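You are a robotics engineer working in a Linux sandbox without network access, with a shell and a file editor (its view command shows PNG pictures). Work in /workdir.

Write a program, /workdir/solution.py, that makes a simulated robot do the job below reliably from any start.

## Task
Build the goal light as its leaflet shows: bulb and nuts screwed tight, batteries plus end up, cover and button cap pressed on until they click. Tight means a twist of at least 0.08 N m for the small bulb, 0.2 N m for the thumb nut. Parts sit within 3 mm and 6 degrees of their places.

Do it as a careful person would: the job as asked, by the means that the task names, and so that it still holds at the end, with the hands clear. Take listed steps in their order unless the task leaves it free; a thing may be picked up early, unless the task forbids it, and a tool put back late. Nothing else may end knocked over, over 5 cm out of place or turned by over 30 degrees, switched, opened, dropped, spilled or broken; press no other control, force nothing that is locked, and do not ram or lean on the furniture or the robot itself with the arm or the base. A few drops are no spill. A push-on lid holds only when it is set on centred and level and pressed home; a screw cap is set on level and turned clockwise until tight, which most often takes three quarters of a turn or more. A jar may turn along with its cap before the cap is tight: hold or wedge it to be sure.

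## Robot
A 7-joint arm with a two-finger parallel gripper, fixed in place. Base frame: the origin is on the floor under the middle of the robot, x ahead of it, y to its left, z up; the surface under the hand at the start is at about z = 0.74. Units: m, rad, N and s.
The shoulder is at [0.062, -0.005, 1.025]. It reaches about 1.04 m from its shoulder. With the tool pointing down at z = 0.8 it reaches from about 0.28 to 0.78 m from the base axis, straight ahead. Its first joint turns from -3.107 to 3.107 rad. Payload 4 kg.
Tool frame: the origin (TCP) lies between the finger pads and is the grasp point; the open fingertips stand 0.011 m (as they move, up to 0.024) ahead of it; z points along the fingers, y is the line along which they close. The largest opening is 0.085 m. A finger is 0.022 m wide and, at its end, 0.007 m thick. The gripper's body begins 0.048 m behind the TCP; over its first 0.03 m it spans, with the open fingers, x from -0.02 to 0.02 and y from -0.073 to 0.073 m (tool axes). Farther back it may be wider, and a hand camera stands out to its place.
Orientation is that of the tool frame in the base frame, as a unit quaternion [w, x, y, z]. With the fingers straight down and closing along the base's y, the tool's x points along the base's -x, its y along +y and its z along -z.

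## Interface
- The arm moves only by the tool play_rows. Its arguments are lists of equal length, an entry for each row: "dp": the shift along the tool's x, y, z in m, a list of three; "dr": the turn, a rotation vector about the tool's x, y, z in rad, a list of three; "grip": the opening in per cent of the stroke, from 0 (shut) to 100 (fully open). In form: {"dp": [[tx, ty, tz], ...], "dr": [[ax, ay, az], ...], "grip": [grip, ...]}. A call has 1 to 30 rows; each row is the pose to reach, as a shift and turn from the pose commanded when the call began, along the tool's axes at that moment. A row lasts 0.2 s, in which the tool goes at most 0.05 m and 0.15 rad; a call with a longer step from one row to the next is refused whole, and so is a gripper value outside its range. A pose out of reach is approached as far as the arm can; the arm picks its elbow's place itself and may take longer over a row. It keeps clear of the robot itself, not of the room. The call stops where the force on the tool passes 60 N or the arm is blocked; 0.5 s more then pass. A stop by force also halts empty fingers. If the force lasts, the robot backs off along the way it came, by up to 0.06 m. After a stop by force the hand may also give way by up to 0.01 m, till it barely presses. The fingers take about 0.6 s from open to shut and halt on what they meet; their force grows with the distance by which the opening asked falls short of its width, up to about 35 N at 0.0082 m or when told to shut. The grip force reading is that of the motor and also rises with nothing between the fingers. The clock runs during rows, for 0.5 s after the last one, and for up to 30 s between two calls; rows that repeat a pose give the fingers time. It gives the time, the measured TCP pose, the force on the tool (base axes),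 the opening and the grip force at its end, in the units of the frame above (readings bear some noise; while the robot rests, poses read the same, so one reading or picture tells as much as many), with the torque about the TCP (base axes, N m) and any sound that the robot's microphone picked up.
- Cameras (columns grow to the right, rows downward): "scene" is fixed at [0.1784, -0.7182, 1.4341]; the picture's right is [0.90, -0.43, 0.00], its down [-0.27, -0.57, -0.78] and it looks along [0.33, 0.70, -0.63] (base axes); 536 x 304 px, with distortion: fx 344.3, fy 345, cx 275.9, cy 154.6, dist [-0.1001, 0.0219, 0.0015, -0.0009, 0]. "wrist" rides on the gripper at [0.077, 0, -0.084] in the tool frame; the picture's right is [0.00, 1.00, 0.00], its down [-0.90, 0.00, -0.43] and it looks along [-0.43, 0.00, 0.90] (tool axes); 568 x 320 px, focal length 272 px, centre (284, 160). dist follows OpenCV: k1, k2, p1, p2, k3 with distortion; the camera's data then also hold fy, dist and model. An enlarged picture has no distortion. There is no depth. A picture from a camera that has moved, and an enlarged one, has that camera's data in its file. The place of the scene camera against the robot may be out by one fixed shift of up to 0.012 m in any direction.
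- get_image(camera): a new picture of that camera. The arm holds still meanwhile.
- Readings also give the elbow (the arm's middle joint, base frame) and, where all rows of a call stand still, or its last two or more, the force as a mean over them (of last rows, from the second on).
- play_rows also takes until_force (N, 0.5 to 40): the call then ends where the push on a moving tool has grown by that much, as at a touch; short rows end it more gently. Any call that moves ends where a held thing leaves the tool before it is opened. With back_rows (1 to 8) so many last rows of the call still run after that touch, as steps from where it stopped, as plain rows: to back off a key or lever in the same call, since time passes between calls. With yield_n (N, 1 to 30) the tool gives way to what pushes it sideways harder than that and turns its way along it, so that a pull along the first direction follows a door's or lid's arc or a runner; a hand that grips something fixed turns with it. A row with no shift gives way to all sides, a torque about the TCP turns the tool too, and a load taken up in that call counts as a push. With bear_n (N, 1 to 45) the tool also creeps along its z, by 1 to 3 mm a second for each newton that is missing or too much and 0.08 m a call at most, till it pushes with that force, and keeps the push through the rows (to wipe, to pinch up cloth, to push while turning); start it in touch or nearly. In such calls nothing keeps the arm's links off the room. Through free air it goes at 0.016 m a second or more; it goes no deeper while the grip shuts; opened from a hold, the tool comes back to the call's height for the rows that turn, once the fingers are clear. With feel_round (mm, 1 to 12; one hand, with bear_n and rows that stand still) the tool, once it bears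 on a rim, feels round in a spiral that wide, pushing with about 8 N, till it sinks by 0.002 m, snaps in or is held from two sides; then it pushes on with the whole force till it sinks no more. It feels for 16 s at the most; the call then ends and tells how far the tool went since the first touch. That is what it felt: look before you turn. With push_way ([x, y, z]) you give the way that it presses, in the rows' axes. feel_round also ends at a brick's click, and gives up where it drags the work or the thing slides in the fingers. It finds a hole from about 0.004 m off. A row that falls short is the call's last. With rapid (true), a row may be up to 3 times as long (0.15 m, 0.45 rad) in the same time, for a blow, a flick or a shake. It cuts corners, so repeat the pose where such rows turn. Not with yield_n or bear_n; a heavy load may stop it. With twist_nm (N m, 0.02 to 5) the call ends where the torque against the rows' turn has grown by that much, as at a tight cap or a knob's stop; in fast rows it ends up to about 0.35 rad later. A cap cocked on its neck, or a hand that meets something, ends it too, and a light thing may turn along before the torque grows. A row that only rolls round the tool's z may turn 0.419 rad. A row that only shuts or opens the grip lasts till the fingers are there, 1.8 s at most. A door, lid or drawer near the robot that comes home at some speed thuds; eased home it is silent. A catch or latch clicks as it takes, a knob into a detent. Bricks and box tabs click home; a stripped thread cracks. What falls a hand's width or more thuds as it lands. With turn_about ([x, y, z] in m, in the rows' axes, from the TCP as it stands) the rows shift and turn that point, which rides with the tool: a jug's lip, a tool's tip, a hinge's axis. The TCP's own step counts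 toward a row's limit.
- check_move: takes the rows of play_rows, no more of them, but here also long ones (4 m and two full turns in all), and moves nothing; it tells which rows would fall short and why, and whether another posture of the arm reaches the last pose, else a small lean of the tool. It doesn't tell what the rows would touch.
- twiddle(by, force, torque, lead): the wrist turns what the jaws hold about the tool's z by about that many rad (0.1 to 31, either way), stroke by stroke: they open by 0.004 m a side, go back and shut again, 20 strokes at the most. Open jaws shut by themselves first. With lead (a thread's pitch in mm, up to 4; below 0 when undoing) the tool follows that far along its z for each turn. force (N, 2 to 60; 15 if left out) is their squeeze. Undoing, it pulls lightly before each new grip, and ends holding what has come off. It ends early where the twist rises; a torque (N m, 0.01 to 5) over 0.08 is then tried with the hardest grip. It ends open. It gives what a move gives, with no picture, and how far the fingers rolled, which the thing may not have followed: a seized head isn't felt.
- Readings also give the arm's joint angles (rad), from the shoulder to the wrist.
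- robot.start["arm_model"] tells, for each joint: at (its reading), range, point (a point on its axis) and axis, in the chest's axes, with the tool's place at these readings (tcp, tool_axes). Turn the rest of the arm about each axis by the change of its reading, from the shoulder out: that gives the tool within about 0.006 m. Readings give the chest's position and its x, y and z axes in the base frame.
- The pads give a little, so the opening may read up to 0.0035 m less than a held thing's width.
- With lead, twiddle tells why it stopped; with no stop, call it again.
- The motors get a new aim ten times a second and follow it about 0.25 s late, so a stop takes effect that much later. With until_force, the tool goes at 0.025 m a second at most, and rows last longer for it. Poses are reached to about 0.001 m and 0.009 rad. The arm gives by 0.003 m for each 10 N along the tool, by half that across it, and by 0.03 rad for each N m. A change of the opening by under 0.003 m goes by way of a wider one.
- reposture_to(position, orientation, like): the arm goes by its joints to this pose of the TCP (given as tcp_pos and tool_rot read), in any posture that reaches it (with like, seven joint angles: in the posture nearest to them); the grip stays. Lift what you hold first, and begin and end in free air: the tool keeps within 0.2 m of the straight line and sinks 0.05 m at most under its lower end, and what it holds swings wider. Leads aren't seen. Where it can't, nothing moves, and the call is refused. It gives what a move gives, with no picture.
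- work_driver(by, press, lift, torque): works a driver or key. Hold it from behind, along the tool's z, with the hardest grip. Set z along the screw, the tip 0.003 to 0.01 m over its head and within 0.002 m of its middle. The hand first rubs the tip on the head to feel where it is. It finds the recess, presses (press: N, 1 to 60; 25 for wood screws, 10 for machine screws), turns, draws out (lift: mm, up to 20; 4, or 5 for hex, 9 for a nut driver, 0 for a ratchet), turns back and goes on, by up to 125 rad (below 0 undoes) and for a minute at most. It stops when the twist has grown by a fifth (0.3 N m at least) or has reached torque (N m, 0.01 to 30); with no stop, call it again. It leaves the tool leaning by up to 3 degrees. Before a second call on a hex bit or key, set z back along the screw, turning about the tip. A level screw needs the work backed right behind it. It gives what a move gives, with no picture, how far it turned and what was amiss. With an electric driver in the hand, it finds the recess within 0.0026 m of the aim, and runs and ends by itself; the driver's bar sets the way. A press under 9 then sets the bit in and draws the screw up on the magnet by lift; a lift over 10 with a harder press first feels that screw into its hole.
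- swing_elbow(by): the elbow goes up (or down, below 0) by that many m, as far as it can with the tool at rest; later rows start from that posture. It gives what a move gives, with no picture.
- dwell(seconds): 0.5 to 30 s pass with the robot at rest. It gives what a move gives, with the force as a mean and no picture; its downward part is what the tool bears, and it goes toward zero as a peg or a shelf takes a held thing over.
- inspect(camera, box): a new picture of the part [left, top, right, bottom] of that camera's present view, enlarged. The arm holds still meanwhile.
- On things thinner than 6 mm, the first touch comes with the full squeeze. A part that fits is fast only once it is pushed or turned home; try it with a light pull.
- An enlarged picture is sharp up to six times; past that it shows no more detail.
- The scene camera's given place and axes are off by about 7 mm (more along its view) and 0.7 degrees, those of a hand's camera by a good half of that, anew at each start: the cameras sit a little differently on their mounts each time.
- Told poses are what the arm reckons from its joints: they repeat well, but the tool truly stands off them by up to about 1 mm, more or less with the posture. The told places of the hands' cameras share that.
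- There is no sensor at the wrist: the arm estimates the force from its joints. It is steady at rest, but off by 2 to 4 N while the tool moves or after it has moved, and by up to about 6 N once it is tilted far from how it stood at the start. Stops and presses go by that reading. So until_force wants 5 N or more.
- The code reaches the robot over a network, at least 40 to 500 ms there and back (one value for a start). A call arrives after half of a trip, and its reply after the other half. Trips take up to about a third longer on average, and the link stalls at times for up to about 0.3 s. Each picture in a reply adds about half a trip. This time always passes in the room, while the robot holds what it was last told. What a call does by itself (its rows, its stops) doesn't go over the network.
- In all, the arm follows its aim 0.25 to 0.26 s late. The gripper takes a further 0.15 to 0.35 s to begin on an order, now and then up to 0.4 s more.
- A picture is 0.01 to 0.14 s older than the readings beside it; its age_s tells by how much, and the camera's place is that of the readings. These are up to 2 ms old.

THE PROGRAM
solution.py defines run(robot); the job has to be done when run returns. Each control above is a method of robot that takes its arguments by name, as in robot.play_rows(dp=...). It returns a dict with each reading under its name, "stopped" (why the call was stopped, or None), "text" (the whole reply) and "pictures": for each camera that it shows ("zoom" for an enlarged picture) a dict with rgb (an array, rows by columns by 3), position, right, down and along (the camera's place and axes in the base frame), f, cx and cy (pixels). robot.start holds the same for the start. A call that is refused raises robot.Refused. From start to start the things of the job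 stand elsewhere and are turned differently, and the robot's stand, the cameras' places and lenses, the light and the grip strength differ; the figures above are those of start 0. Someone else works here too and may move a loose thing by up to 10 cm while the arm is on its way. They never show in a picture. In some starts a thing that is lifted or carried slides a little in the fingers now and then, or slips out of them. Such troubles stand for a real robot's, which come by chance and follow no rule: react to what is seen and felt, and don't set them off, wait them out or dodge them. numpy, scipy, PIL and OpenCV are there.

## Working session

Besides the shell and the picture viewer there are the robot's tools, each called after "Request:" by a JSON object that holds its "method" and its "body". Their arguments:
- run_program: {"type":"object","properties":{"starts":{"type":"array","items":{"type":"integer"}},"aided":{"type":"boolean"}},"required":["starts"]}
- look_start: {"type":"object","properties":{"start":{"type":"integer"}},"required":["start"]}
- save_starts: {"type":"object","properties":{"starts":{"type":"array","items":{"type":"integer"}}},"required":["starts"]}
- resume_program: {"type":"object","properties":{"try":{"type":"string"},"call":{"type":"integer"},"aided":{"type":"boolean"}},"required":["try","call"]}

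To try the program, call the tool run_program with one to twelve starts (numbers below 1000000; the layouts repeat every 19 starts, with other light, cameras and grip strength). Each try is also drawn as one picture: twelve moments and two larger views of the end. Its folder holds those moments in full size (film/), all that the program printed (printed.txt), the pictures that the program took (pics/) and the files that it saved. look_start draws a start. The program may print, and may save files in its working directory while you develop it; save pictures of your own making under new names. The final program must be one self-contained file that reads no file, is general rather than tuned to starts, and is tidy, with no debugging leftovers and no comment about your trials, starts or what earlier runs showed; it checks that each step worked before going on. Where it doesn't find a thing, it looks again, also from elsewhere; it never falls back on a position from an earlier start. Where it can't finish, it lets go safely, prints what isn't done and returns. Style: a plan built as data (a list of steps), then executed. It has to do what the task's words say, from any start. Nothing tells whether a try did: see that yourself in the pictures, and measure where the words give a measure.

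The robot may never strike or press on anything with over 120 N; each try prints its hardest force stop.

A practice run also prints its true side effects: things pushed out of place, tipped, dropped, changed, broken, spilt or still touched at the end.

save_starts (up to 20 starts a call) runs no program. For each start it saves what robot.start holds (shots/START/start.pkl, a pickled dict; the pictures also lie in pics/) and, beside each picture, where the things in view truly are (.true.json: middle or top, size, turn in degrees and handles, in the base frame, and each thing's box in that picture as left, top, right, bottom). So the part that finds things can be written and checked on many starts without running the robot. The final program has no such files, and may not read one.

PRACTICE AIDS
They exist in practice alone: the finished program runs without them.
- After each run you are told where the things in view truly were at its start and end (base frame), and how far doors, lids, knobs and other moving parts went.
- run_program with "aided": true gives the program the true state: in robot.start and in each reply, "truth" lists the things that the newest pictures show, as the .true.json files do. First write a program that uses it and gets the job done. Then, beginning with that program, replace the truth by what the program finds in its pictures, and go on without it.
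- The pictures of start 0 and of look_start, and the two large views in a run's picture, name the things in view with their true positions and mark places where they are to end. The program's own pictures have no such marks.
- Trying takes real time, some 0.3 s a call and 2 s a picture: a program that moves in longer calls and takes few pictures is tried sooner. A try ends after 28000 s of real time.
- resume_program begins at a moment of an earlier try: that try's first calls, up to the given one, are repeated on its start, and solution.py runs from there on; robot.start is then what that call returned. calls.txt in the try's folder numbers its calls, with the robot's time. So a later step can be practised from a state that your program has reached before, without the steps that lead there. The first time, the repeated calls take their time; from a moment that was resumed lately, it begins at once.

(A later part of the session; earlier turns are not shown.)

```bash
cd /workdir && cat src/e_*.py src/f_*.py
```

```text
# ---------------------------------------------------------------- the table

CELL = 3.0
GRID = np.stack(np.meshgrid(np.arange(270, 1020, CELL), np.arange(-660, 840, CELL), indexing="ij"), -1)
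ON_TABLE = (4, 4, 0, 0, 0, 0.1)
SURE = 1.0     # the merit from which a thing counts as found
LIKELY = 0.75  # the merit from which the hand keeps clear of it


def level(height):
    return np.dstack([GRID, np.full(GRID.shape[:2], TABLE + height)])


def layers(views, colour, height):
    """For each view, the colour of the grid's cells at this height and whether it shows them."""
    pixels = [view.project(level(height)) for view in views]
    return (np.array([view.sample(view.colour(colour), p) for view, p in zip(views, pixels)]),
            np.array([view.sample(view.clear, p) > 0.99 for view, p in zip(views, pixels)]))


def chart(views, colour, height):
    shares, shown = layers(views, colour, height)
    return ((shares * shown).sum(0) / np.maximum(shown.sum(0), 1)).astype(np.float32)


def opened(mask):
    return cv2.morphologyEx(mask.astype(np.uint8), cv2.MORPH_OPEN, np.ones((3, 3)))


def find_base(views, parts):
    """The base, from the largest purple patch and then from its edges."""
    purple = opened(chart(views, BASE.colour, PLATE) > 0.4)
    patches = cv2.findContours(purple, cv2.RETR_EXTERNAL, cv2.CHAIN_APPROX_NONE)[0]
    if patches:
        columns, rows = max(patches, key=cv2.contourArea)[:, 0].T
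        corners = cv2.boxPoints(cv2.minAreaRect(GRID[rows, columns].astype(np.float32)))
        x, y = min(corners[1] - corners[0], corners[2] - corners[1], key=norm)
        middle = BASE_SHAPE.middle * (1, 1, 0)
        poses = [pose((*corners.mean(0), TABLE), turn(0, 0, atan2(y, x) + half + off)) @ pose(-middle)
                 for half in (0, pi) for off in (-0.06, -0.03, 0, 0.03, 0.06)]
        base = search(views, Thing(BASE, poses[0], parts, sure=True), poses, 24, step=3)
        if fit(views, base, ON_TABLE, reach=4) > 0.25:
            return base
    raise Mishap("the base is not to be seen")


def calibrate(views, base):
    """Corrects the camera's mount and the base's place from views of the base from three sides."""
    places = np.hstack([search([view], base, [base.pose], 22).pose[:2, 3] for view in views])
    rows = np.vstack([np.hstack([np.eye(2), -view.tool[:2, :2]]) for view in views])
    x, y, forward, sideways = np.linalg.lstsq(rows, places, rcond=None)[0]
    base.pose[:2, 3] = x, y
    views[0].camera.mount = views[0].camera.mount @ pose(CAMERA[:3, :3].T @ (forward, sideways, 0))
    return [fit(views, base, (10, 10, 0, 0, 0, 0.05), reach=reach, mount=(4, 4, 4, 0.01, 0.01, 0.01))
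            for reach in (6, 4, 2.5)][-1]


def likelihood(views, kind):
    """For each cell, how much the colours round it are those of this kind standing there."""
    total = 0
    for colour, height, inner, outer, weight in kind.cues:
        ticks = np.arange(-(outer // CELL), outer // CELL + 1) * CELL
        distance = np.hypot(ticks, ticks[:, None])
        ring = ((distance >= inner) & (distance <= outer)).astype(np.float32)
        total = total + weight * cv2.filter2D(chart(views, colour, height), -1, ring / ring.sum())
    return total


def peaks(values, count):
    """The places and values of the highest local maxima."""
    tops = np.argwhere((values >= cv2.dilate(values, np.ones((9, 9)))) & (values > 0.1))
    best = sorted(map(tuple, tops), key=lambda cell: -values[cell])[:count]
    return [(GRID[cell], values[cell]) for cell in best]


def resting(kind, place, headings, fall=(0, 0)):
    """The poses, one for each heading, of a thing that rests with its middle over the place."""
    thing = Thing(kind, pose(axes=turn(0, fall[0], 0) @ turn(0, 0, fall[1])))
    frame = shifted(thing.pose, (*-thing.middle[:2], -thing.floor))
    return [pose(place, turn(0, 0, angle)) @ frame for angle in headings]


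def postures(kind, place, falls):
    """Batches of poses over the place: one for each of these ways to rest and each half circle."""
    for fall in falls:
        span = 2 * pi if 0 < fall[0] < pi else kind.period or 0.01
        headings = np.arange(0, span, min(0.16, 8 / kind.shape.size))
        for batch in np.array_split(headings, ceil(span / pi)):
            yield resting(kind, place, batch, fall)


def leaning(views, thing, others):
    """The thing tipped and shifted freely, step by step, for as long as it fits the pictures better."""
    for step in (3, 3, 3, 3, 2, 2, 1.5):
        angle = 2 * step / thing.shape.size
        swings = np.vstack([np.zeros(3), np.eye(3), -np.eye(3)])
        poses = [turned(thing.pose, turn(*angle * swing), thing.middle) for swing in swings]
        thing = search(views, thing, poses, 2 * step, others, np.eye(3), step)
    fit(views, thing, (3, 3, 3, 0.1, 0.1, 0.1), others)
    return thing.at(raised(thing.pose, max(TABLE - thing.floor, 0)))


def measure(views, thing, others, span, turns=0):
    """Corrects the place and heading of a thing at rest; returns its edges' support."""
    turning = bool(thing.kind.period or abs(thing.pose[2, 2]) < 0.7)
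    reach = norm(thing.corners[:, :2] - thing.middle[:2], axis=1).max()
    angles = 2.5 / reach * np.arange(-turns * turning, turns * turning + 1)
    poses = [turned(thing.pose, turn(0, 0, angle), thing.middle) for angle in angles]
    thing.pose = search(views, thing, poses, span, others, step=1.5).pose
    return fit(views, thing, (4, 4, 0, 0, 0, 0.1 * turning), others, reach=3)


def likelier(plain, other, margin):
    """Of two accounts, each a thing and its support, the plain one unless the other is clearly better."""
    return other if other[1] > plain[1] + margin else plain


def follow_base(view, base, others):
    """The base as a picture shows it, and its support; it may have been nudged."""
    seen = base.at(base.pose), search([view], base, [base.pose], 4.5, others, step=1.5)
    return likelier(*[(thing, fit([view], thing, (3, 3, 0, 0, 0, 0.01), others)) for thing in seen], 0.04)


def twists(thing):
    """The thing's pose, turned a little either way about its own axis."""
    angles = np.arange(-14, 15) * 1.5 / thing.shape.radius if thing.kind.period else [0]
    return [thing.pose @ pose(axes=turn(0, 0, angle)) for angle in angles]


def follow_load(view, held, others, lifted=True, swing=0.3):
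    """The part in the hand as a picture shows it, and its support.

    The closing fingers may push it aside; once it is lifted it may slide down, twist or swing.
    """
    closing = view.tool[:3, 1]
    axes = np.column_stack([np.cross(closing, -UP), closing, -UP])
    span, ways, freedom = (4, axes[:, 2:], (0.2, 0.4, 2)) if lifted else (2, axes[:, :2], (1.5, 1, 0.2))
    slid = search([view], held, twists(held), span, others, ways, step=1)
    slid_edges = fit([view], slid, (*freedom, 0.005, 0.005, 0.02), others, axes, reach=1.2)

    pinch = apply(view.tool, (0, 0, fingertip(view.opening) - PINCH))
    span, step = (9, 1.5) if swing < 0.5 else (18, 3)
    poses = [raised(turned(held.pose, turn(*closing * angle), pinch), -span / 2)
             for angle in np.arange(-swing, swing + 0.01, 0.04 * step)]
    swung = search([view], held, poses, span, others, axes[:, ::2], step)
    swung = search([view], swung, twists(swung), 3, others, axes[:, ::2], 1.5)
    swung_edges = fit([view], swung, (3, 1, 3, 0.01, 0.1, 0.03), others, axes, reach=step)
    rel = lambda t: np.r_[axes.T @ (t.pose - held.pose)[:3, 3], 100 * (axes.T @ rotvec(t.pose @ inv(held.pose)))[1:]].round(1)  #D
    note("   load", slid_edges, rel(slid), "|", swung_edges, rel(swung), view.opening, "SWUNG" * int(swung_edges > slid_edges + 0.12), things=[slid, swung])  #D
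    return likelier((slid, slid_edges), (swung, swung_edges * (swung.distance(pinch) < 6)), 0.12)


def find_in_seat(view, step, base):
    """The step's part as a picture shows it in its seat or askew on it, if it is there."""
    poses = [base.pose @ step.seat(height) for height in np.arange(step.home, step.rim + 1, 1.5)]
    part, others, turning = Thing(step.kind, poses[0]), [base], 0.08 * bool(step.kind.period)
    inside = search([view], part, poses, 0, others, step=1.5)
    edges = fit([view], inside, (0.6, 0.6, 3, 0.03, 0.03, turning), others)
    askew = search([view], part, poses[1::2], 9, others, step=1.5)
    askew_edges = fit([view], askew, (3, 3, 3, 0.15, 0.15, 2 * turning), others, reach=4)
    possible = askew.floor > TABLE + step.home - 2
    rel = lambda t: np.r_[(inv(poses[0]) @ t.pose)[:3, 3], 100 * rotvec(inv(poses[0]) @ t.pose)].round(1)  #D
    note("   seat", edges, rel(inside), "|", askew_edges, rel(askew), tint([view], inside, others), things=[inside, askew])  #D
    part, edges = likelier((inside, edges), (askew, askew_edges * possible), 0.15)
    return part if edges > 0.4 and tint([view], part, others) > 0.15 else None


class Bench:
    """What is known of the things on the table."""

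    def __init__(self):
        self.base = None
        self.loose = []
        self.leads = []          # things that may be there
        self.mistaken = []       # things that a closer look did not bear out
        self.clutter = np.empty((0, 3))
        self.area = None         # the part of the table that the kit was spread over

    def things(self, but=None):
        return [thing for thing in (self.base, *self.loose) if thing and thing is not but]

    def obstacles(self, but=None):
        """Points on everything, or on everything that rises above the floor of this one thing."""
        points = np.vstack([self.clutter] + [thing.hull for thing in self.things(but)])
        return points[points[:, 2] > but.floor + 1] if but else points

    def missing(self, kind):
        """How many of this kind are not known for sure."""
        return kind.count - sum(thing.kind is kind and thing.sure for thing in (*self.base.parts, *self.loose))

    def recognise(self, views):
        """Finds the loose things of the kit, and charts whatever else stands on the table.

        At first they all stand upright; one that later shows up in a new place is only a lead.
        """
        known, self.loose, first = [thing for thing in self.loose if thing.sure], [], self.area is None
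        ground = 1 - 0.6 * ramp(norm(GRID - self.base.middle[:2], axis=2), 400, 520)
        ground *= (cv2.blur(chart(views, "foreign", 10), (51, 51)) < 0.7) & (self.base.distance(level(10)) > 8)
        self.accept([self.judge(views, thing.kind, [thing.pose], 3) for thing in known], sure=True)
        self.leads = list(self.standing(views, ground.copy()))
        self.accept(self.leads * first, sure=True)
        self.leads += self.fallen(views, ground, first)
        self.accept(self.leads, sure=False)
        note("   found", *[f"{t.kind.name[-5:]}:{t.merit:.2f}" + "?" * (not t.sure) + f"L{slant(t.pose):.1f}" * int(slant(t.pose) > 0.5) + "P" * int(t.floor > 750) for t in self.loose], things=self.things())  #D
        if first:
            self.area = cv2.convexHull(np.float32([thing.middle[:2] for thing in self.things()]))[:, 0]
        self.chart_clutter(views)

    def standing(self, views, ground):
        """Candidates for the things that stand on the table."""
        for kind in filter(self.missing, LOOSE_KINDS):
            for place, cue in peaks(likelihood(views, kind) * ground, kind.count + 5):
                poses = resting(kind, (*place, TABLE), np.arange(0, kind.period or 0.1, 0.13))
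                thing = self.judge(views, kind, poses, 12, cue)
                yield thing
                if thing.merit > 1.15:
                    ground *= thing.distance(level(10)) > 3

    def fallen(self, views, ground, upright):
        """Candidates for missing parts that have toppled, or have dropped onto the base."""
        plate = (self.base.distance(level(10)) < 0) & ~self.base.holds(level(PLATE + 4))
        for thing in self.loose:
            ground *= thing.distance(level(10)) > 5
        for kind in filter(self.missing, LOOSE_KINDS):
            size, falls = int(max(kind.shape.height, 24) / CELL), (UPRIGHT, *kind.falls * (not upright))
            for floor, region in ((0, ground), (PLATE, plate)):
                shares = np.minimum(*[chart(views, name, floor + 15) for name in (kind.colour, "foreign")])
                blobs = cv2.blur(shares * region, (size, size)) - 1.5 * cv2.blur(shares, (2 * size, 2 * size))
                for place, cue in peaks(3 * blobs, 4):
                    for poses in postures(kind, (*place, TABLE + floor), falls):
                        yield self.judge(views, kind, poses, 21, cue)

    def judge(self, views, kind, poses, span, cue=1.0):
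        """The thing that fits best near these poses, with its merit."""
        thing, others = Thing(kind, poses[0]), self.things()
        views = [view for view in views if view.shows(thing.hull).mean() > 0.3]
        thing = search(views, thing, poses, span, others, step=3)
        measure(views, thing, others, span=0)
        return self.rate(views, thing, cue)

    def rate(self, views, thing, cue=1.0):
        """The thing with the merit of its edges, its colour and its place."""
        others = self.things()
        edges, colour = support(views, thing, others)[0], tint(views, thing, others)
        looks = edges + 0.4 * ramp(colour, 0.03, 0.35) + 0.1 * (colour - 0.7) + 0.2 * min(cue, 1)
        doubts = sum(wrong.kind is thing.kind and apart(wrong, thing) < 20 for wrong in self.mistaken)
        remote = ramp(apart(thing, self.base), 420, 600)
        clash = any(thing.overlaps(other) for other in others)
        return replace(thing, merit=looks - 0.15 * doubts - 0.2 * remote - clash)

    def accept(self, candidates, sure):
        for thing in sorted(candidates, key=lambda thing: -thing.merit):
            alone = all(other.distance(thing.middle) > 3 and not thing.overlaps(other) for other in self.loose)
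            wanted = thing.kind.count > sum(other.kind is thing.kind for other in (*self.base.parts, *self.loose))
            if thing.merit > (SURE if sure else LIKELY) and alone and wanted:
                self.loose.append(replace(thing, sure=sure))

    def identify(self, views, lead):
        """Makes out from close views whether the part is near the lead, and how it rests or leans."""
        kind, place = lead.kind, lead.middle[:2]
        self.leads = [other for other in self.leads if other.kind is not kind or apart(other, lead) > 25]
        self.loose = [other for other in self.loose
                      if other.sure or (other.kind is not kind and apart(other, lead) > 25)]
        floors = {0, round(lead.floor - TABLE), PLATE * (self.base.distance(lead.middle) < 10)}
        rests = sorted((self.judge(views, kind, poses, 21) for floor in floors
                        for poses in postures(kind, (*place, TABLE + floor), (UPRIGHT, *kind.falls))),
                       key=lambda thing: -thing.merit)
        leans = [self.rate(views, leaning(views, thing, self.things())) for thing in (lead, *rests[:4])]

        def evidence(thing):
            points = sum(len(view.contour(thing, self.things())[0]) for view in views)
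            return points * (thing.merit + 0.08 * (thing in rests) - 0.85)

        thing = max(rests[:4] + leans, key=evidence)
        desc = lambda t: f"{t.merit:.2f}/s{slant(t.pose):.2f}/z{t.floor - TABLE:.0f}"  #D
        note("   identify", kind.name, thing.middle, *map(desc, rests[:4]), "|", *map(desc, leans), things=[thing, lead])  #D
        if thing.merit > SURE:
            self.loose.append(replace(thing, sure=True))
            self.clutter = self.clutter[thing.distance(self.clutter * (1, 1, 0) + UP * thing.middle[2]) > 12]
        else:
            self.mistaken.append(lead)

    def chart_clutter(self, views):
        """Carves out the space through which some view sees the table; the rest may be filled."""
        filled = (chart(views, "foreign", 10) > 0.6) & (GRID[..., 0] > self.area[:, 0].min() - 50)
        for thing in self.things():
            filled &= thing.distance(level(10)) > 12
        filled, tops = opened(filled) > 0, level(0)
        for height in range(10, 280, 20):
            shares, shown = layers(views, "foreign", height)
            filled &= opened(filled & ~(shown & (shares < 0.3)).any(0)) > 0
            tops[filled, 2] = TABLE + height + 15
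        tops = tops[::3, ::3].reshape(-1, 3)
        self.clutter = tops[tops[:, 2] > TABLE]

    def unchanged(self, view, near):
        """Whether the loose things near this point that the picture shows are still in their places."""
        nudges = 2.0 * np.array(list(product((-1, 0, 1), (-1, 0, 1), (0,))))
        return all(support([view], thing, self.things(thing), 1.0, nudges).max() > 0.2
                   for thing in self.loose if thing.distance(near) < 130
                   and view.in_sight(thing.corners + 3 * UP, self.things(thing)).all())
# ---------------------------------------------------------------- ways to take hold

LEANS = np.arange(-31, 32) * 0.1


@dataclass
class Grasp:
    grip: Grip
    spin: float              # the turn about the part's own axis, which leaves it looking the same
    lean: float              # of the hand against the part, about the closing line
    back: float = 0.0        # how much less deep than usual
    opening: float = STROKE
    room: float = 0.0        # between the hand and other things
    leaves: float = 0.0      # the slant in which the part can be set down again
    direct: bool = False     # whether the part can go straight onto its seat

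    def poses(self, thing):
        """The pose of the hand, and of the part in it."""
        grip, part = self.grip, thing.pose @ pose(axes=turn(0, 0, self.spin))
        tips = fingers(grip.width, -50)
        axes = turn(pi / 2 * grip.lengthwise, 0, 0) @ hand_axes(grip.yaw, self.lean)
        hold = pose((0, 0, grip.tips + PINCH), axes) @ pose((0, 0, PINCH - fingertip(grip.width) - self.back))
        if abs(self.lean) < 1 and not grip.lengthwise:
            hold = raised(hold, max(0, 2 - lowest(hold, tips, 0)))
        frame = raised(part @ hold, max(0, 2 - lowest(part @ hold, tips, thing.floor)))
        return frame, inv(frame) @ part

    def above(self, thing, gap, at_least=0):
        """The hand drawn back till its fingertips are this far over the thing."""
        frame = self.poses(thing)[0]
        height = max(thing.corners[:, 2].max() - TABLE + gap, -at_least * frame[2, 2])
        return within_reach(backed(frame, height - lowest(frame, fingers(self.opening, -50))))


def workable(frame, opening, floor):
    """Whether the hand is upright enough for its housing to stay off the floor."""
    return frame[2, 2] < -np.cos(0.95) and lowest(frame, hand(opening)[6:], floor) > 8


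def setting_down(load, opening):
    """The hand pose over the origin that rests its load on the table, as upright as may be.

    With it come the slant in which the load will rest, and by how much it has to tip to get there.
    """
    kind = load.kind
    for tipped, spin in (UPRIGHT, *kind.falls):
        spins = spin + np.arange(0, 2 * pi - 0.01, kind.period or pi / 48)
        ups = np.column_stack(polar(-np.sin(tipped), -spins, np.cos(tipped) + 0 * spins))
        up = max(ups @ (DOWN @ load.pose[:3, :3]).T, key=lambda up: up[2])
        for short in np.linspace(0, kind.leeway, 4):
            axis, angle = np.cross(up, UP), max(np.arccos(min(up[2], 1)) - short, 0)
            if angle < 0.95:
                frame = over_origin(load, turn(*axis * angle / max(norm(axis), 1e-9)) @ DOWN)
                if workable(frame, opening, TABLE):
                    return frame, tipped, short
    return over_origin(load, DOWN), slant(pose(axes=DOWN) @ load.pose), 1.0


def over_origin(load, axes):
    part = load.carried(pose(axes=axes))
    return pose((*-part.middle[:2], TABLE - part.floor), axes)


def options(thing, grips, leans, backs):
    """The grasps that the arm reaches, each with its cost."""
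    for grip in grips:
        spins = np.arange(0, 2 * pi - 0.01, 2 * pi if grip.lengthwise else thing.kind.period or pi / 24)
        for spin in spins:
            axes = thing.pose[:3, :3] @ turn(0, 0, spin) @ turn(pi / 2 * grip.lengthwise, 0, 0)
            axes = axes @ turn(0, 0, grip.yaw)
            askew = abs(axes[2, 1])
            for lean, back in product(leans if askew < 0.45 else (), backs):
                if axes[2] @ (np.sin(lean), 0, np.cos(lean)) < 0.58:
                    continue
                grasp = Grasp(grip, spin, lean, back * grip.slack)
                frame, hold = grasp.poses(thing)
                if reachable(frame) and reachable(raised(frame, 25)) and workable(frame, grip.width, thing.floor):
                    down, grasp.leaves, short = setting_down(Thing(thing.kind, hold), grip.width)
                    tilt = max(norm(split(frame)[0]), norm(split(down)[0]))
                    folded = ramp(stretch(backed(frame, 100)), FOLDED + 80, FOLDED)
                    awkward = 6 * tilt + 10 * askew + 15 * short + 0.7 * abs(roll(frame)) + 4 * back
                    yield 15 * grasp.leaves + 25 * folded + awkward, grasp


def cramped(room):
    """The cost of having only this much room for the hand."""
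    return np.interp(room, (-1, 3, 14), (60, 11, 0), left=np.inf)


def choose(thing, points, grips, leans, backs=(0,)):
    """The grasp that costs least and has the most room, if there is one that touches nothing else."""
    best, least = None, np.inf
    for cost, grasp in sorted(options(thing, grips, leans, backs), key=lambda option: option[0]):
        if cost > least:
            break
        frame, width = grasp.poses(thing)[0], grasp.grip.width
        shut = clearance([frame], width, points)
        if cost + cramped(shut) >= least or clearance([frame], width + 4, thing.hull) < 0:
            continue
        for spare, risk in ((18, 0), (9, 2), (5, 12)):
            opening = min(width + spare, STROKE)
            room = min(clearance([frame], opening, points), shut)
            if cost + risk + cramped(room) < least:
                best, least = replace(grasp, opening=opening, room=room), cost + risk + cramped(room)
    return best


def seat_grasp(thing, points):
    """The best grasp from which the part can go straight onto its seat, if there is a good one."""
    grasp = choose(thing, points, thing.kind.grips[:1], (0,)) if slant(thing.pose) < 0.2 else None
    return replace(grasp, direct=True) if grasp and grasp.room > 3 else None


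def carrying_grasp(thing, points):
    """The best grasp to take the part to a better place, and to right it if it has toppled."""
    return choose(thing, points, thing.kind.grips, LEANS, (0, 1))


def promising(thing, points):
    """Whether the part can be taken onto its seat from here or, if it has toppled, be righted."""
    if slant(thing.pose) < 0.5:
        return bool(seat_grasp(thing, points))
    grasp = carrying_grasp(thing, points)
    return bool(grasp) and grasp.leaves < slant(thing.pose) - 0.4


def outlooks(thing, points):
    """Hand poses from which the camera sees the thing closely, from up to three sides."""
    for side in (-2, 0, 2):
        for away, lean in product(thing.shape.size + np.array([120, 180, 240, 300]), (-0.3, 0)):
            axes = hand_axes(azimuth(thing.pose) + pi + side, lean)
            frame = within_reach(pose(thing.middle, axes) @ pose((0, 0, -away)), away)
            if reachable(frame) and stretch(frame) > FOLDED + 50 and clearance([frame], STROKE, points) > 30:
                yield frame
                break


def free_spots(bench, load, down, opening, near):
    """Poses in which the hand can set its load down on the table, the best places first."""
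    points = bench.obstacles()
    places = [place for place in GRID[::6, ::6].reshape(-1, 2)
              if 400 < norm(place) < 690 and cv2.pointPolygonTest(bench.area, tuple(place), True) > -10
              and bench.base.distance(np.array([*place, TABLE + 10])) > 30]
    room = {tuple(place): norm(points[:, :2] - place, axis=1).min() for place in places}
    wanted = load.shape.radius + 50 + 50 * norm(split(down)[0])
    for place in sorted(room, key=lambda p: norm(near - p) / 10 - min(room[p], wanted))[:60]:
        frames = [pose((*place, 0), turn(0, 0, yaw)) @ down for yaw in np.arange(0, 2 * pi, pi / 8)]
        for frame in sorted(frames, key=lambda frame: abs(roll(frame))):
            above = backed(frame, 60)
            if (reachable(frame) and reachable(above) and stretch(above) > FOLDED + 60
                    and clearance([frame], opening, points, load) > 12):
                yield frame


def at_rest(thing, tipped):
    """The thing as it settles on the table, in this slant, once it is let go."""
    axis = np.cross(UP, thing.pose[:3, 2])
    swing = axis / max(norm(axis), 1e-9) * (tipped - slant(thing.pose))
    thing = thing.at(turned(thing.pose, turn(*swing), thing.corners[thing.corners[:, 2].argmin()]))
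    return thing.at(raised(thing.pose, TABLE - thing.floor))


def free_spot(bench, load, opening, near):
    """Where the hand best sets its load down to take it again, and the slant in which it will rest."""
    down, tipped, _ = setting_down(load, opening)
    first = None
    for frame, _ in zip(free_spots(bench, load, down, opening, near), range(48)):
        if promising(at_rest(load.carried(frame), tipped), bench.obstacles()):
            return frame, tipped
        first = frame if first is None else first
    if first is None:
        raise Mishap("there is no free spot on the table")
    return first, tipped
```

```bash
cd /workdir && cat src/g_*.py src/h_*.py
```

```text
# ---------------------------------------------------------------- the work

STATIONS = ((510, 100, 0.12), (510, -180, 0.12), (720, -160, 0.44),
            (720, 110, 0.44), (720, 380, 0.44), (510, 380, 0.12))
HOME = pose((520, 60, 1050), hand_axes(pi))
NUDGES = ((0, 0), (0, 0), (1, 0), (-1, 0), (0, 1), (0, -1), (2, 0), (-2, 0))


@dataclass(frozen=True)
class Screw:
    pitch: float
    swing: float     # the hand turns this far to either side, which keeps it clear of other parts
    strokes: int     # quick strokes with a light grip before the tightening
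    tight: float     # N m that it has to withstand
    firm: float      # N m for the last stroke, as far as the fingers can give that


@dataclass(frozen=True)
class Step:
    """Heights are those of the part's underside above the table."""
    name: str
    kind: Kind
    at: tuple
    heading: float
    looks: tuple     # heights at which the part is lined up by eye
    rim: float       # where it lands if it misses
    entry: float     # how far it goes in by itself
    home: float
    screw: Screw = None
    click: bool = False

    def seat(self, height):
        swing = self.screw.swing if self.screw else 0
        return pose((*self.at, height), turn(0, 0, self.heading + swing))


class Builder:
    def __init__(self, robot):
        self.arm = Arm(robot)
        self.camera = Camera(self.arm)
        self.bench = Bench()
        self.load = None         # the part in the hand, in the tool frame
        self.surveys = 0
        self.calibrated = False
        self.unsure = True       # whether the table has to be looked over before going on
        self.begun = None        # the last step whose part was carried to its seat

    @property
    def held(self):
        return self.load.carried(self.arm.pose)

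    # ------------------------------------------------------------ getting about

    def travel(self, goal, opening=None):
        """Up, across and down again, just high enough to clear what stands in the way."""
        start, points = self.arm.aim, self.bench.obstacles()
        widest = max(self.arm.opening, opening or 0)
        bodies = hand(widest) + [self.load] * bool(self.load)
        for height in np.arange(max(start[2, 3], goal[2, 3]), 1125, 12):
            leave = within_reach(raised(start, height - start[2, 3]))
            arrive = within_reach(backed(goal, height - goal[2, 3]))
            way = [leave] + path(leave, arrive, 20)
            if all(lowest(frame, bodies) > 25 and clearance([frame], widest, points, self.load) > 14
                   for frame in way):
                break
        self.arm.move(leave, pace=25)
        if not self.load:
            self.arm.raise_elbow()
        self.arm.move(arrive, goal, grip=opening)

    # ------------------------------------------------------------ looking

    def survey(self):
        """Looks over the whole table, each time from somewhat different places."""
        phase = 2.4 * self.surveys
        shift = min(self.surveys, 1) * np.array([20 * np.cos(phase), 35 * np.sin(phase)])
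        self.surveys += 1
        views = []
        for x, y, lean in STATIONS:
            axes = hand_axes(pi, lean)
            eye = (*np.add((x, y), shift), TABLE + 430)
            station = within_reach(pose(eye - axes @ CAMERA[:3, 3], axes))
            if views:
                self.arm.raise_elbow()
                self.arm.move(station)
            else:
                self.travel(station, opening=0)
            views.append(self.camera.look())
        if self.camera.wood is None:
            self.camera.wood = np.median([view.chroma()[0][20:180] for view in views], (0, 1, 2))
        self.bench.base = find_base(views, self.bench.base.parts if self.bench.base else ())
        if not self.calibrated:
            self.calibrate()
            for view in views:
                view.hide_fingers()
        self.bench.recognise(views)

    def calibrate(self):
        base, views = self.bench.base, []
        for yaw, high in ((1, 1), (0.5, 1), (0.5, 0), (1, 0), (1.5, 0), (1.5, 1)):
            station = pose((0, -60 * high, 94 + 140 * high), hand_axes(yaw * pi))
            self.arm.move(base.pose @ station, grip=STROKE)
            views.append(self.camera.look(base.corners if high else apply(base.pose, arc(55, PLATE)[:, :3])))
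        self.calibrated = calibrate(views, base) > 0.7
        note("   calibrated", self.calibrated, base.pose[:2, 3], self.camera.mount[:3, 3])  #D
        _REC.log[0][1]["camera"] = self.camera.mount, self.camera.wood  #D
        if not self.calibrated:
            self.camera.mount = np.eye(4)
            raise Mishap("the views of the base do not agree")

    def confirm(self, thing, span, turns):
        """Takes a close look at a loose thing, which corrects its place; returns by how much."""
        view, others = self.camera.look(thing.corners), self.bench.things(thing)
        expected = thing.at(thing.pose)
        edges = measure([view], thing, others, span, turns)
        note("   confirm", thing.kind.name, thing.pose[:2, 3], edges, norm(thing.corners - expected.corners, axis=1).max(), things=[thing])  #D
        if edges < 0.4:
            self.bench.mistaken.append(expected)
            self.bench.loose.remove(thing)
            raise Mishap(f"no {thing.kind.name} is where one was expected")
        return norm(thing.corners - expected.corners, axis=1).max()

    def watch_base(self, step, part):
        """A picture of the seat and its part, which corrects the place of the base."""
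        base = self.bench.base
        around = apply(base.pose, arc(42, PLATE, step.at)[:, :3])
        view = self.camera.look(np.vstack([part.corners, around]))
        seen, edges = follow_base(view, base, [part])
        note("   base", edges, (seen.pose @ step.seat(0) - base.pose @ step.seat(0))[:2, 3], 1e3 * heading(seen.pose), things=[seen])  #D
        if edges < 0.3:
            raise Mishap("the base is not where it was")
        base.pose = seen.pose
        return view

    def watch_load(self, view, lifted=True):
        """Corrects the pose of the part in the hand."""
        part, edges = follow_load(view, self.held, self.bench.things(), lifted)
        if edges < 0.3:
            raise Mishap(f"the {part.kind.name} is not in the fingers as it should be")
        self.load.pose = inv(self.arm.pose) @ part.pose

    def view_seat(self, step):
        """The part as it is seen in or on its seat, if it is there."""
        expected = Thing(step.kind, self.bench.base.pose @ step.seat(step.home))
        view = self.watch_base(step, expected)
        return find_in_seat(view, step, self.bench.base)

    def sits(self, step, part, highest):
        """Whether the part is centred, level and rightly turned in its seat, and low enough."""
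        off = inv(self.bench.base.pose @ step.seat(highest)) @ part.pose
        return norm(off[:2, 3]) < 2.5 and off[2, 3] < 2.2 and norm(rotvec(off)) < 0.085

    # ------------------------------------------------------------ taking and putting down

    def examine(self, lead):
        """Looks at a lead from close by and from several sides."""
        reach = lead.shape.size + 20
        around, views = lead.middle + Block(*[-reach, reach] * 3).corners * (1, 1, 0.5), []
        for frame in outlooks(lead, self.bench.obstacles()):
            self.travel(frame, STROKE)
            views.append(self.camera.look(around))
        self.bench.identify(views, lead)

    def find(self, kind):
        """The nearest loose part of this kind, once the best leads on any missing one are followed up."""
        bench = self.bench
        for _ in range(3):
            leads = [lead for lead in bench.leads if lead.kind is kind and lead.merit > 0.3]
            if leads and bench.missing(kind):
                self.examine(max(leads, key=lambda lead: lead.merit))
        choice = [thing for thing in bench.loose if thing.kind is kind and thing.sure]
        if not choice:
            raise Mishap(f"no {kind.name} is to be seen")
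        return min(choice, key=lambda thing: apart(thing, bench.base))

    def fetch(self, kind):
        """Takes a part so that it can go onto its seat, by way of a free spot if need be."""
        for _ in range(6):
            thing = self.find(kind)
            thing.sure = False
            grasp = self.approach(thing)
            self.take(thing, grasp)
            if grasp.direct:
                return
            self.put_down()
        raise Mishap(f"the {kind.name} could not be stood within easy reach")

    def approach(self, thing):
        """Brings the open hand right over the thing, measuring it on the way; returns the grasp."""
        for _ in range(3):
            points = self.bench.obstacles(thing)
            grasp = seat_grasp(thing, points) or carrying_grasp(thing, points)
            if not grasp:
                raise Mishap(f"there is no way to take hold of the {thing.kind.name}")
            note("  take", thing.kind.name, "slant", slant(thing.pose), "tilt", norm(split(grasp.poses(thing)[0])[0]), "roll", roll(grasp.poses(thing)[0]), "w", grasp.grip.width, "open", grasp.opening, "back", grasp.back, "room", grasp.room, "leaves", grasp.leaves, "direct" * grasp.direct)  #D
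            self.travel(grasp.above(thing, 50, at_least=150), grasp.opening)
            if self.confirm(thing, span=9, turns=12) < 4:
                break
        if not self.bench.unchanged(self.camera.look(), thing.middle):
            raise Mishap("something has been moved")
        self.arm.move(grasp.above(thing, 14))
        self.confirm(thing, span=6, turns=2)
        self.arm.move(grasp.above(thing, 5))
        return grasp

    def take(self, thing, grasp):
        arm, (frame, hold) = self.arm, grasp.poses(thing)
        if arm.touch(frame, force=9, pace=5):
            raise Mishap(f"the fingers met something on their way to the {thing.kind.name}")
        arm.set_grip(grasp.grip.width - grasp.grip.squeeze)
        note("   closed", arm.opening, (arm.pose - frame)[:3, 3])  #D
        if not -4 < arm.opening - grasp.grip.width < 2 or norm((arm.pose - frame)[:3, 3]) > 3.5:
            arm.set_grip(grasp.opening)
            raise Mishap(f"the fingers did not close on the {thing.kind.name}")
        self.bench.loose.remove(thing)
        arm.sounds.clear()
        self.load = Thing(thing.kind, inv(arm.pose) @ frame @ hold)
        self.load.pose[1, 3] -= self.load.middle[1]
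        self.watch_load(self.camera.look(self.held.corners), lifted=False)

    def let_go(self, spare=9.0):
        part, self.load = self.held, None
        self.arm.set_grip(self.arm.opening + spare + 2)
        return part

    def put_down(self):
        """Rests the part in the hand on a free spot of the table."""
        frame, tipped = free_spot(self.bench, self.load, self.arm.opening + 12, self.arm.pose[:2, 3])
        spare = lowest(frame, fingers(self.arm.opening, -50)) - 1
        self.travel(raised(frame, 30))
        self.arm.touch(raised(frame, -np.clip(spare, 3, 20)), force=5, pace=2)
        part = self.let_go()
        note("  put down", part.pose[:3, 3], slant(part.pose), part.floor)  #D
        stands = slant(part.pose) < 0.1 and abs(part.floor - TABLE) < 3
        part = replace(at_rest(part, tipped), merit=np.inf, sure=stands)
        self.bench.loose.append(part)
        self.bench.leads += [] if stands else [part]

    def empty_hand(self):
        """Draws the hand up a little, and puts down whatever is still between the fingers."""
        lift = np.clip(TABLE + 190 - self.arm.aim[2, 3], 1, 60)
        self.arm.move(within_reach(raised(self.arm.aim, lift)), pace=15)
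        if abs(self.arm.joints[2]) > 1.6:
            self.arm.move(within_reach(raised(self.arm.aim, TABLE + 350 - self.arm.aim[2, 3])))
            self.arm.reposture(raised(HOME, 40))
        if self.arm.opening < self.arm.grip + 1.5:
            self.load = None
        if self.load:
            part, edges = follow_load(self.camera.look(), self.held, self.bench.things(), swing=pi)
            if edges > 0.4:
                self.load.pose = inv(self.arm.pose) @ part.pose
            self.put_down()

    # ------------------------------------------------------------ fitting

    def over_seat(self, step, height, nudge=(0, 0)):
        """The hand pose that holds the part at this height over its seat."""
        return self.bench.base.pose @ step.seat(height) @ inv(self.load.pose) @ pose((*nudge, 0))

    def line_up(self, step, height, nudge=(0, 0)):
        self.watch_load(self.watch_base(step, self.held))
        goal = self.over_seat(step, height, nudge)
        if norm(split(goal)[0]) > 0.25 or not reachable(goal):
            raise Mishap(f"the {step.kind.name} has swung too far in the fingers")
        self.arm.settle(goal, self.load.pose[:3, 3])

    def insert(self, step):
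        """Brings the part over its seat and lowers it till it is in."""
        self.begun = step
        self.travel(self.over_seat(step, step.looks[0]))
        for height in step.looks[1:]:
            self.line_up(step, height)
        for nudge in NUDGES:
            self.line_up(step, step.rim + 2.5, nudge)
            height = np.inf
            while self.held.pose[2, 3] - TABLE < height - 0.4:
                height = self.held.pose[2, 3] - TABLE
                touched = self.arm.touch(raised(self.arm.aim, step.entry - 1.5 - height), force=7)
                note("   down", touched, self.held.pose[2, 3] - TABLE, (self.held.pose - self.bench.base.pose @ step.seat(0))[:2, 3], self.arm.sounds)  #D
                if self.held.pose[2, 3] - TABLE < step.entry + 1.5:
                    return self.held
            self.arm.move(raised(self.arm.aim, step.looks[-1] - height), pace=10)
        raise Mishap(f"the {step.kind.name} does not go in")

    def screw(self, step, part):
        """Runs the part down its thread in quick strokes, then tightens it."""
        arm, screw, grip = self.arm, step.screw, step.kind.grips[0]
        axis, sweep = part.pose[:3, 3], 2 * screw.swing
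        if self.load:
            arm.move(turned(arm.aim, turn(0, 0, -sweep), axis))
            self.let_go(spare=7)
        height = (step.entry + step.home) / 2 + grip.tips + fingertip(grip.width)
        start = pose((*axis[:2], TABLE + height), hand_axes(heading(self.bench.base.pose @ step.seat(0))))
        wide, light = grip.width + 9, grip.width - 3
        arm.move(start, grip=wide)
        angles = np.linspace(0, sweep, ceil(sweep / 0.4) + 1)
        rows = [(angle, light) for angle in angles] + [(angle, wide) for angle in angles[::-1]]
        count = int(screw.strokes * ramp(axis[2] - TABLE, step.home, step.entry - 1))
        batch = 30 // len(rows)
        for done in range(1, count, batch):
            strokes = rows * min(batch, count - done)
            stopped = arm.play([arm.aim @ pose(axes=turn(0, 0, angle)) for angle, _ in strokes],
                               [opening for _, opening in strokes])
            if stopped:
                raise Mishap(f"the turning was cut short ({stopped})")

        def tighten(torque):
            arm.move(raised(start, (step.home - step.entry) / 2 + 0.5), grip=wide)
            stopped = arm.twiddle(by=sweep - 0.08, force=15, torque=torque, lead=screw.pitch)
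            note("   twiddle", torque, stopped[:9], arm.sounds)  #D
            return "twist" in stopped

        if not any(tighten(screw.tight) for _ in range(12)):
            raise Mishap(f"the {step.kind.name} does not come tight")
        tighten(screw.firm)

    def click(self, step, part):
        """Presses the part home, with the fingertips on its top if the grip is not enough."""
        arm = self.arm
        if self.load:
            if not arm.heard("snap"):
                arm.touch(raised(arm.aim, TABLE + step.home - 7 - part.pose[2, 3]), force=16, pace=0.8)
                note("   pressed", self.held.pose[2, 3] - TABLE, arm.sounds)  #D
            part = self.let_go()
        for force in (25, 40):
            if not arm.heard("snap"):
                above = pose(part.pose[:3, 3] + UP * (part.shape.height + fingertip(0) + 8), arm.aim[:3, :3])
                arm.move(above)
                arm.set_grip(0)
                arm.touch(raised(above, -32), force=force, pace=1.0)
                note("   pressed on top", arm.pose[2, 3] - fingertip(0) - part.shape.height - TABLE, arm.sounds)  #D
        if not arm.heard("snap"):
            raise Mishap(f"the {step.kind.name} does not click")

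    def viewpoint(self, step, axes):
        """A hand pose right over the seat, with the fingertips clear of the part in it."""
        top = step.seat(step.home + step.kind.shape.height + 45)
        return within_reach(pose((self.bench.base.pose @ top)[:3, 3], axes))

    def left_in_seat(self, step):
        """After a mishap: the part if it is in its seat; if not, it may yet lie on top of it."""
        bench, grip = self.bench, step.kind.grips[0]
        axes = (bench.base.pose @ step.seat(0))[:3, :3] @ hand_axes(grip.yaw)
        self.travel(self.viewpoint(step, axes), min(grip.width + 18, STROKE))
        part = self.view_seat(step)
        if part and self.sits(step, part, step.entry):
            bench.loose = [thing for thing in bench.loose if thing.sure or apart(thing, part) > 25]
            return part
        on_top = Thing(step.kind, bench.base.pose @ step.seat(step.rim), merit=0.5)
        bench.leads.append(replace(part, merit=LIKELY) if part else on_top)
        return None

    def install(self, step):
        part = None
        if self.unsure:
            self.empty_hand()
            self.survey()
            if self.begun is step and self.bench.missing(step.kind):
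                part = self.left_in_seat(step)
        self.unsure = True
        if not part:
            self.fetch(step.kind)
            part = self.insert(step)
        try:
            if step.screw:
                self.screw(step, part)
            elif step.click:
                self.click(step, part)
        finally:
            if self.load:
                self.let_go()
        self.arm.move(self.viewpoint(step, self.arm.aim[:3, :3]), pace=25)
        part = self.view_seat(step)
        if not (part and self.sits(step, part, step.home)):
            raise Mishap(f"the {step.kind.name} does not sit in its place")
        self.bench.base.parts += (Thing(step.kind, step.seat(step.home), sure=True),)
        self.unsure = False

    def withdraw(self):
        self.empty_hand()
        self.travel(HOME)
# ---------------------------------------------------------------- the plan

ATTEMPTS = 8
BULB_THREAD = Screw(pitch=3, swing=1.2, strokes=6, tight=0.11, firm=0.14)
NUT_THREAD = Screw(pitch=1, swing=0.49, strokes=40, tight=0.23, firm=0.33)
PLAN = [
    Step("screw in the bulb", BULB, (0, 0), pi, (70, 52), rim=44, entry=37, home=28.5, screw=BULB_THREAD),
    Step("set the reflector", REFLECTOR, (0, 0), -pi / 2, (90, 52), rim=44, entry=28, home=28),
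    Step("set the lens", LENS, (0, 0), pi, (98, 44), rim=35, entry=28, home=28),
    Step("set the guard", GUARD, (0, 0), pi / 2, (134, 48), rim=39.5, entry=28, home=28),
    Step("screw on the first nut", NUT, STUDS[0], 1.5 * pi, (72, 49), rim=39.5, entry=38, home=31.5, screw=NUT_THREAD),
    Step("screw on the second nut", NUT, STUDS[1], 0.5 * pi, (72, 49), rim=39.5, entry=38, home=31.5, screw=NUT_THREAD),
    Step("put in the first battery", BATTERY, CELLS[0], pi / 2, (85, 66), rim=58, entry=30, home=30),
    Step("put in the second battery", BATTERY, CELLS[1], pi / 2, (95, 66), rim=58, entry=30, home=30),
    Step("press on the cover", COVER, HOLDER, pi / 2, (94, 66), rim=58, entry=50.5, home=48, click=True),
    Step("press on the button cap", CAP, BUTTON, pi, (70, 50), rim=40.5, entry=36, home=32.5, click=True),
]


def attempt(robot, name, action, *arguments):
    """Does something, again after each mishap; returns whether it worked in the end."""
    for _ in range(ATTEMPTS):
        try:
            note("==", name)  #D
            action(*arguments)
            return True
        except (Mishap, robot.Refused) as mishap:
            note("!!!!")  #D
            print(f"While trying to {name}: {mishap}.")
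    return False


def run(robot):
    builder, todo = Builder(robot), list(PLAN)
    attempt(robot, "get ready", builder.arm.reposture, HOME)
    while todo and attempt(robot, todo[0].name, builder.install, todo[0]):
        todo.pop(0)
        checkpoint(builder, todo)  #D
    attempt(robot, "withdraw", builder.withdraw)
    for step in todo:
        print(f"Not done: {step.name}.")
```

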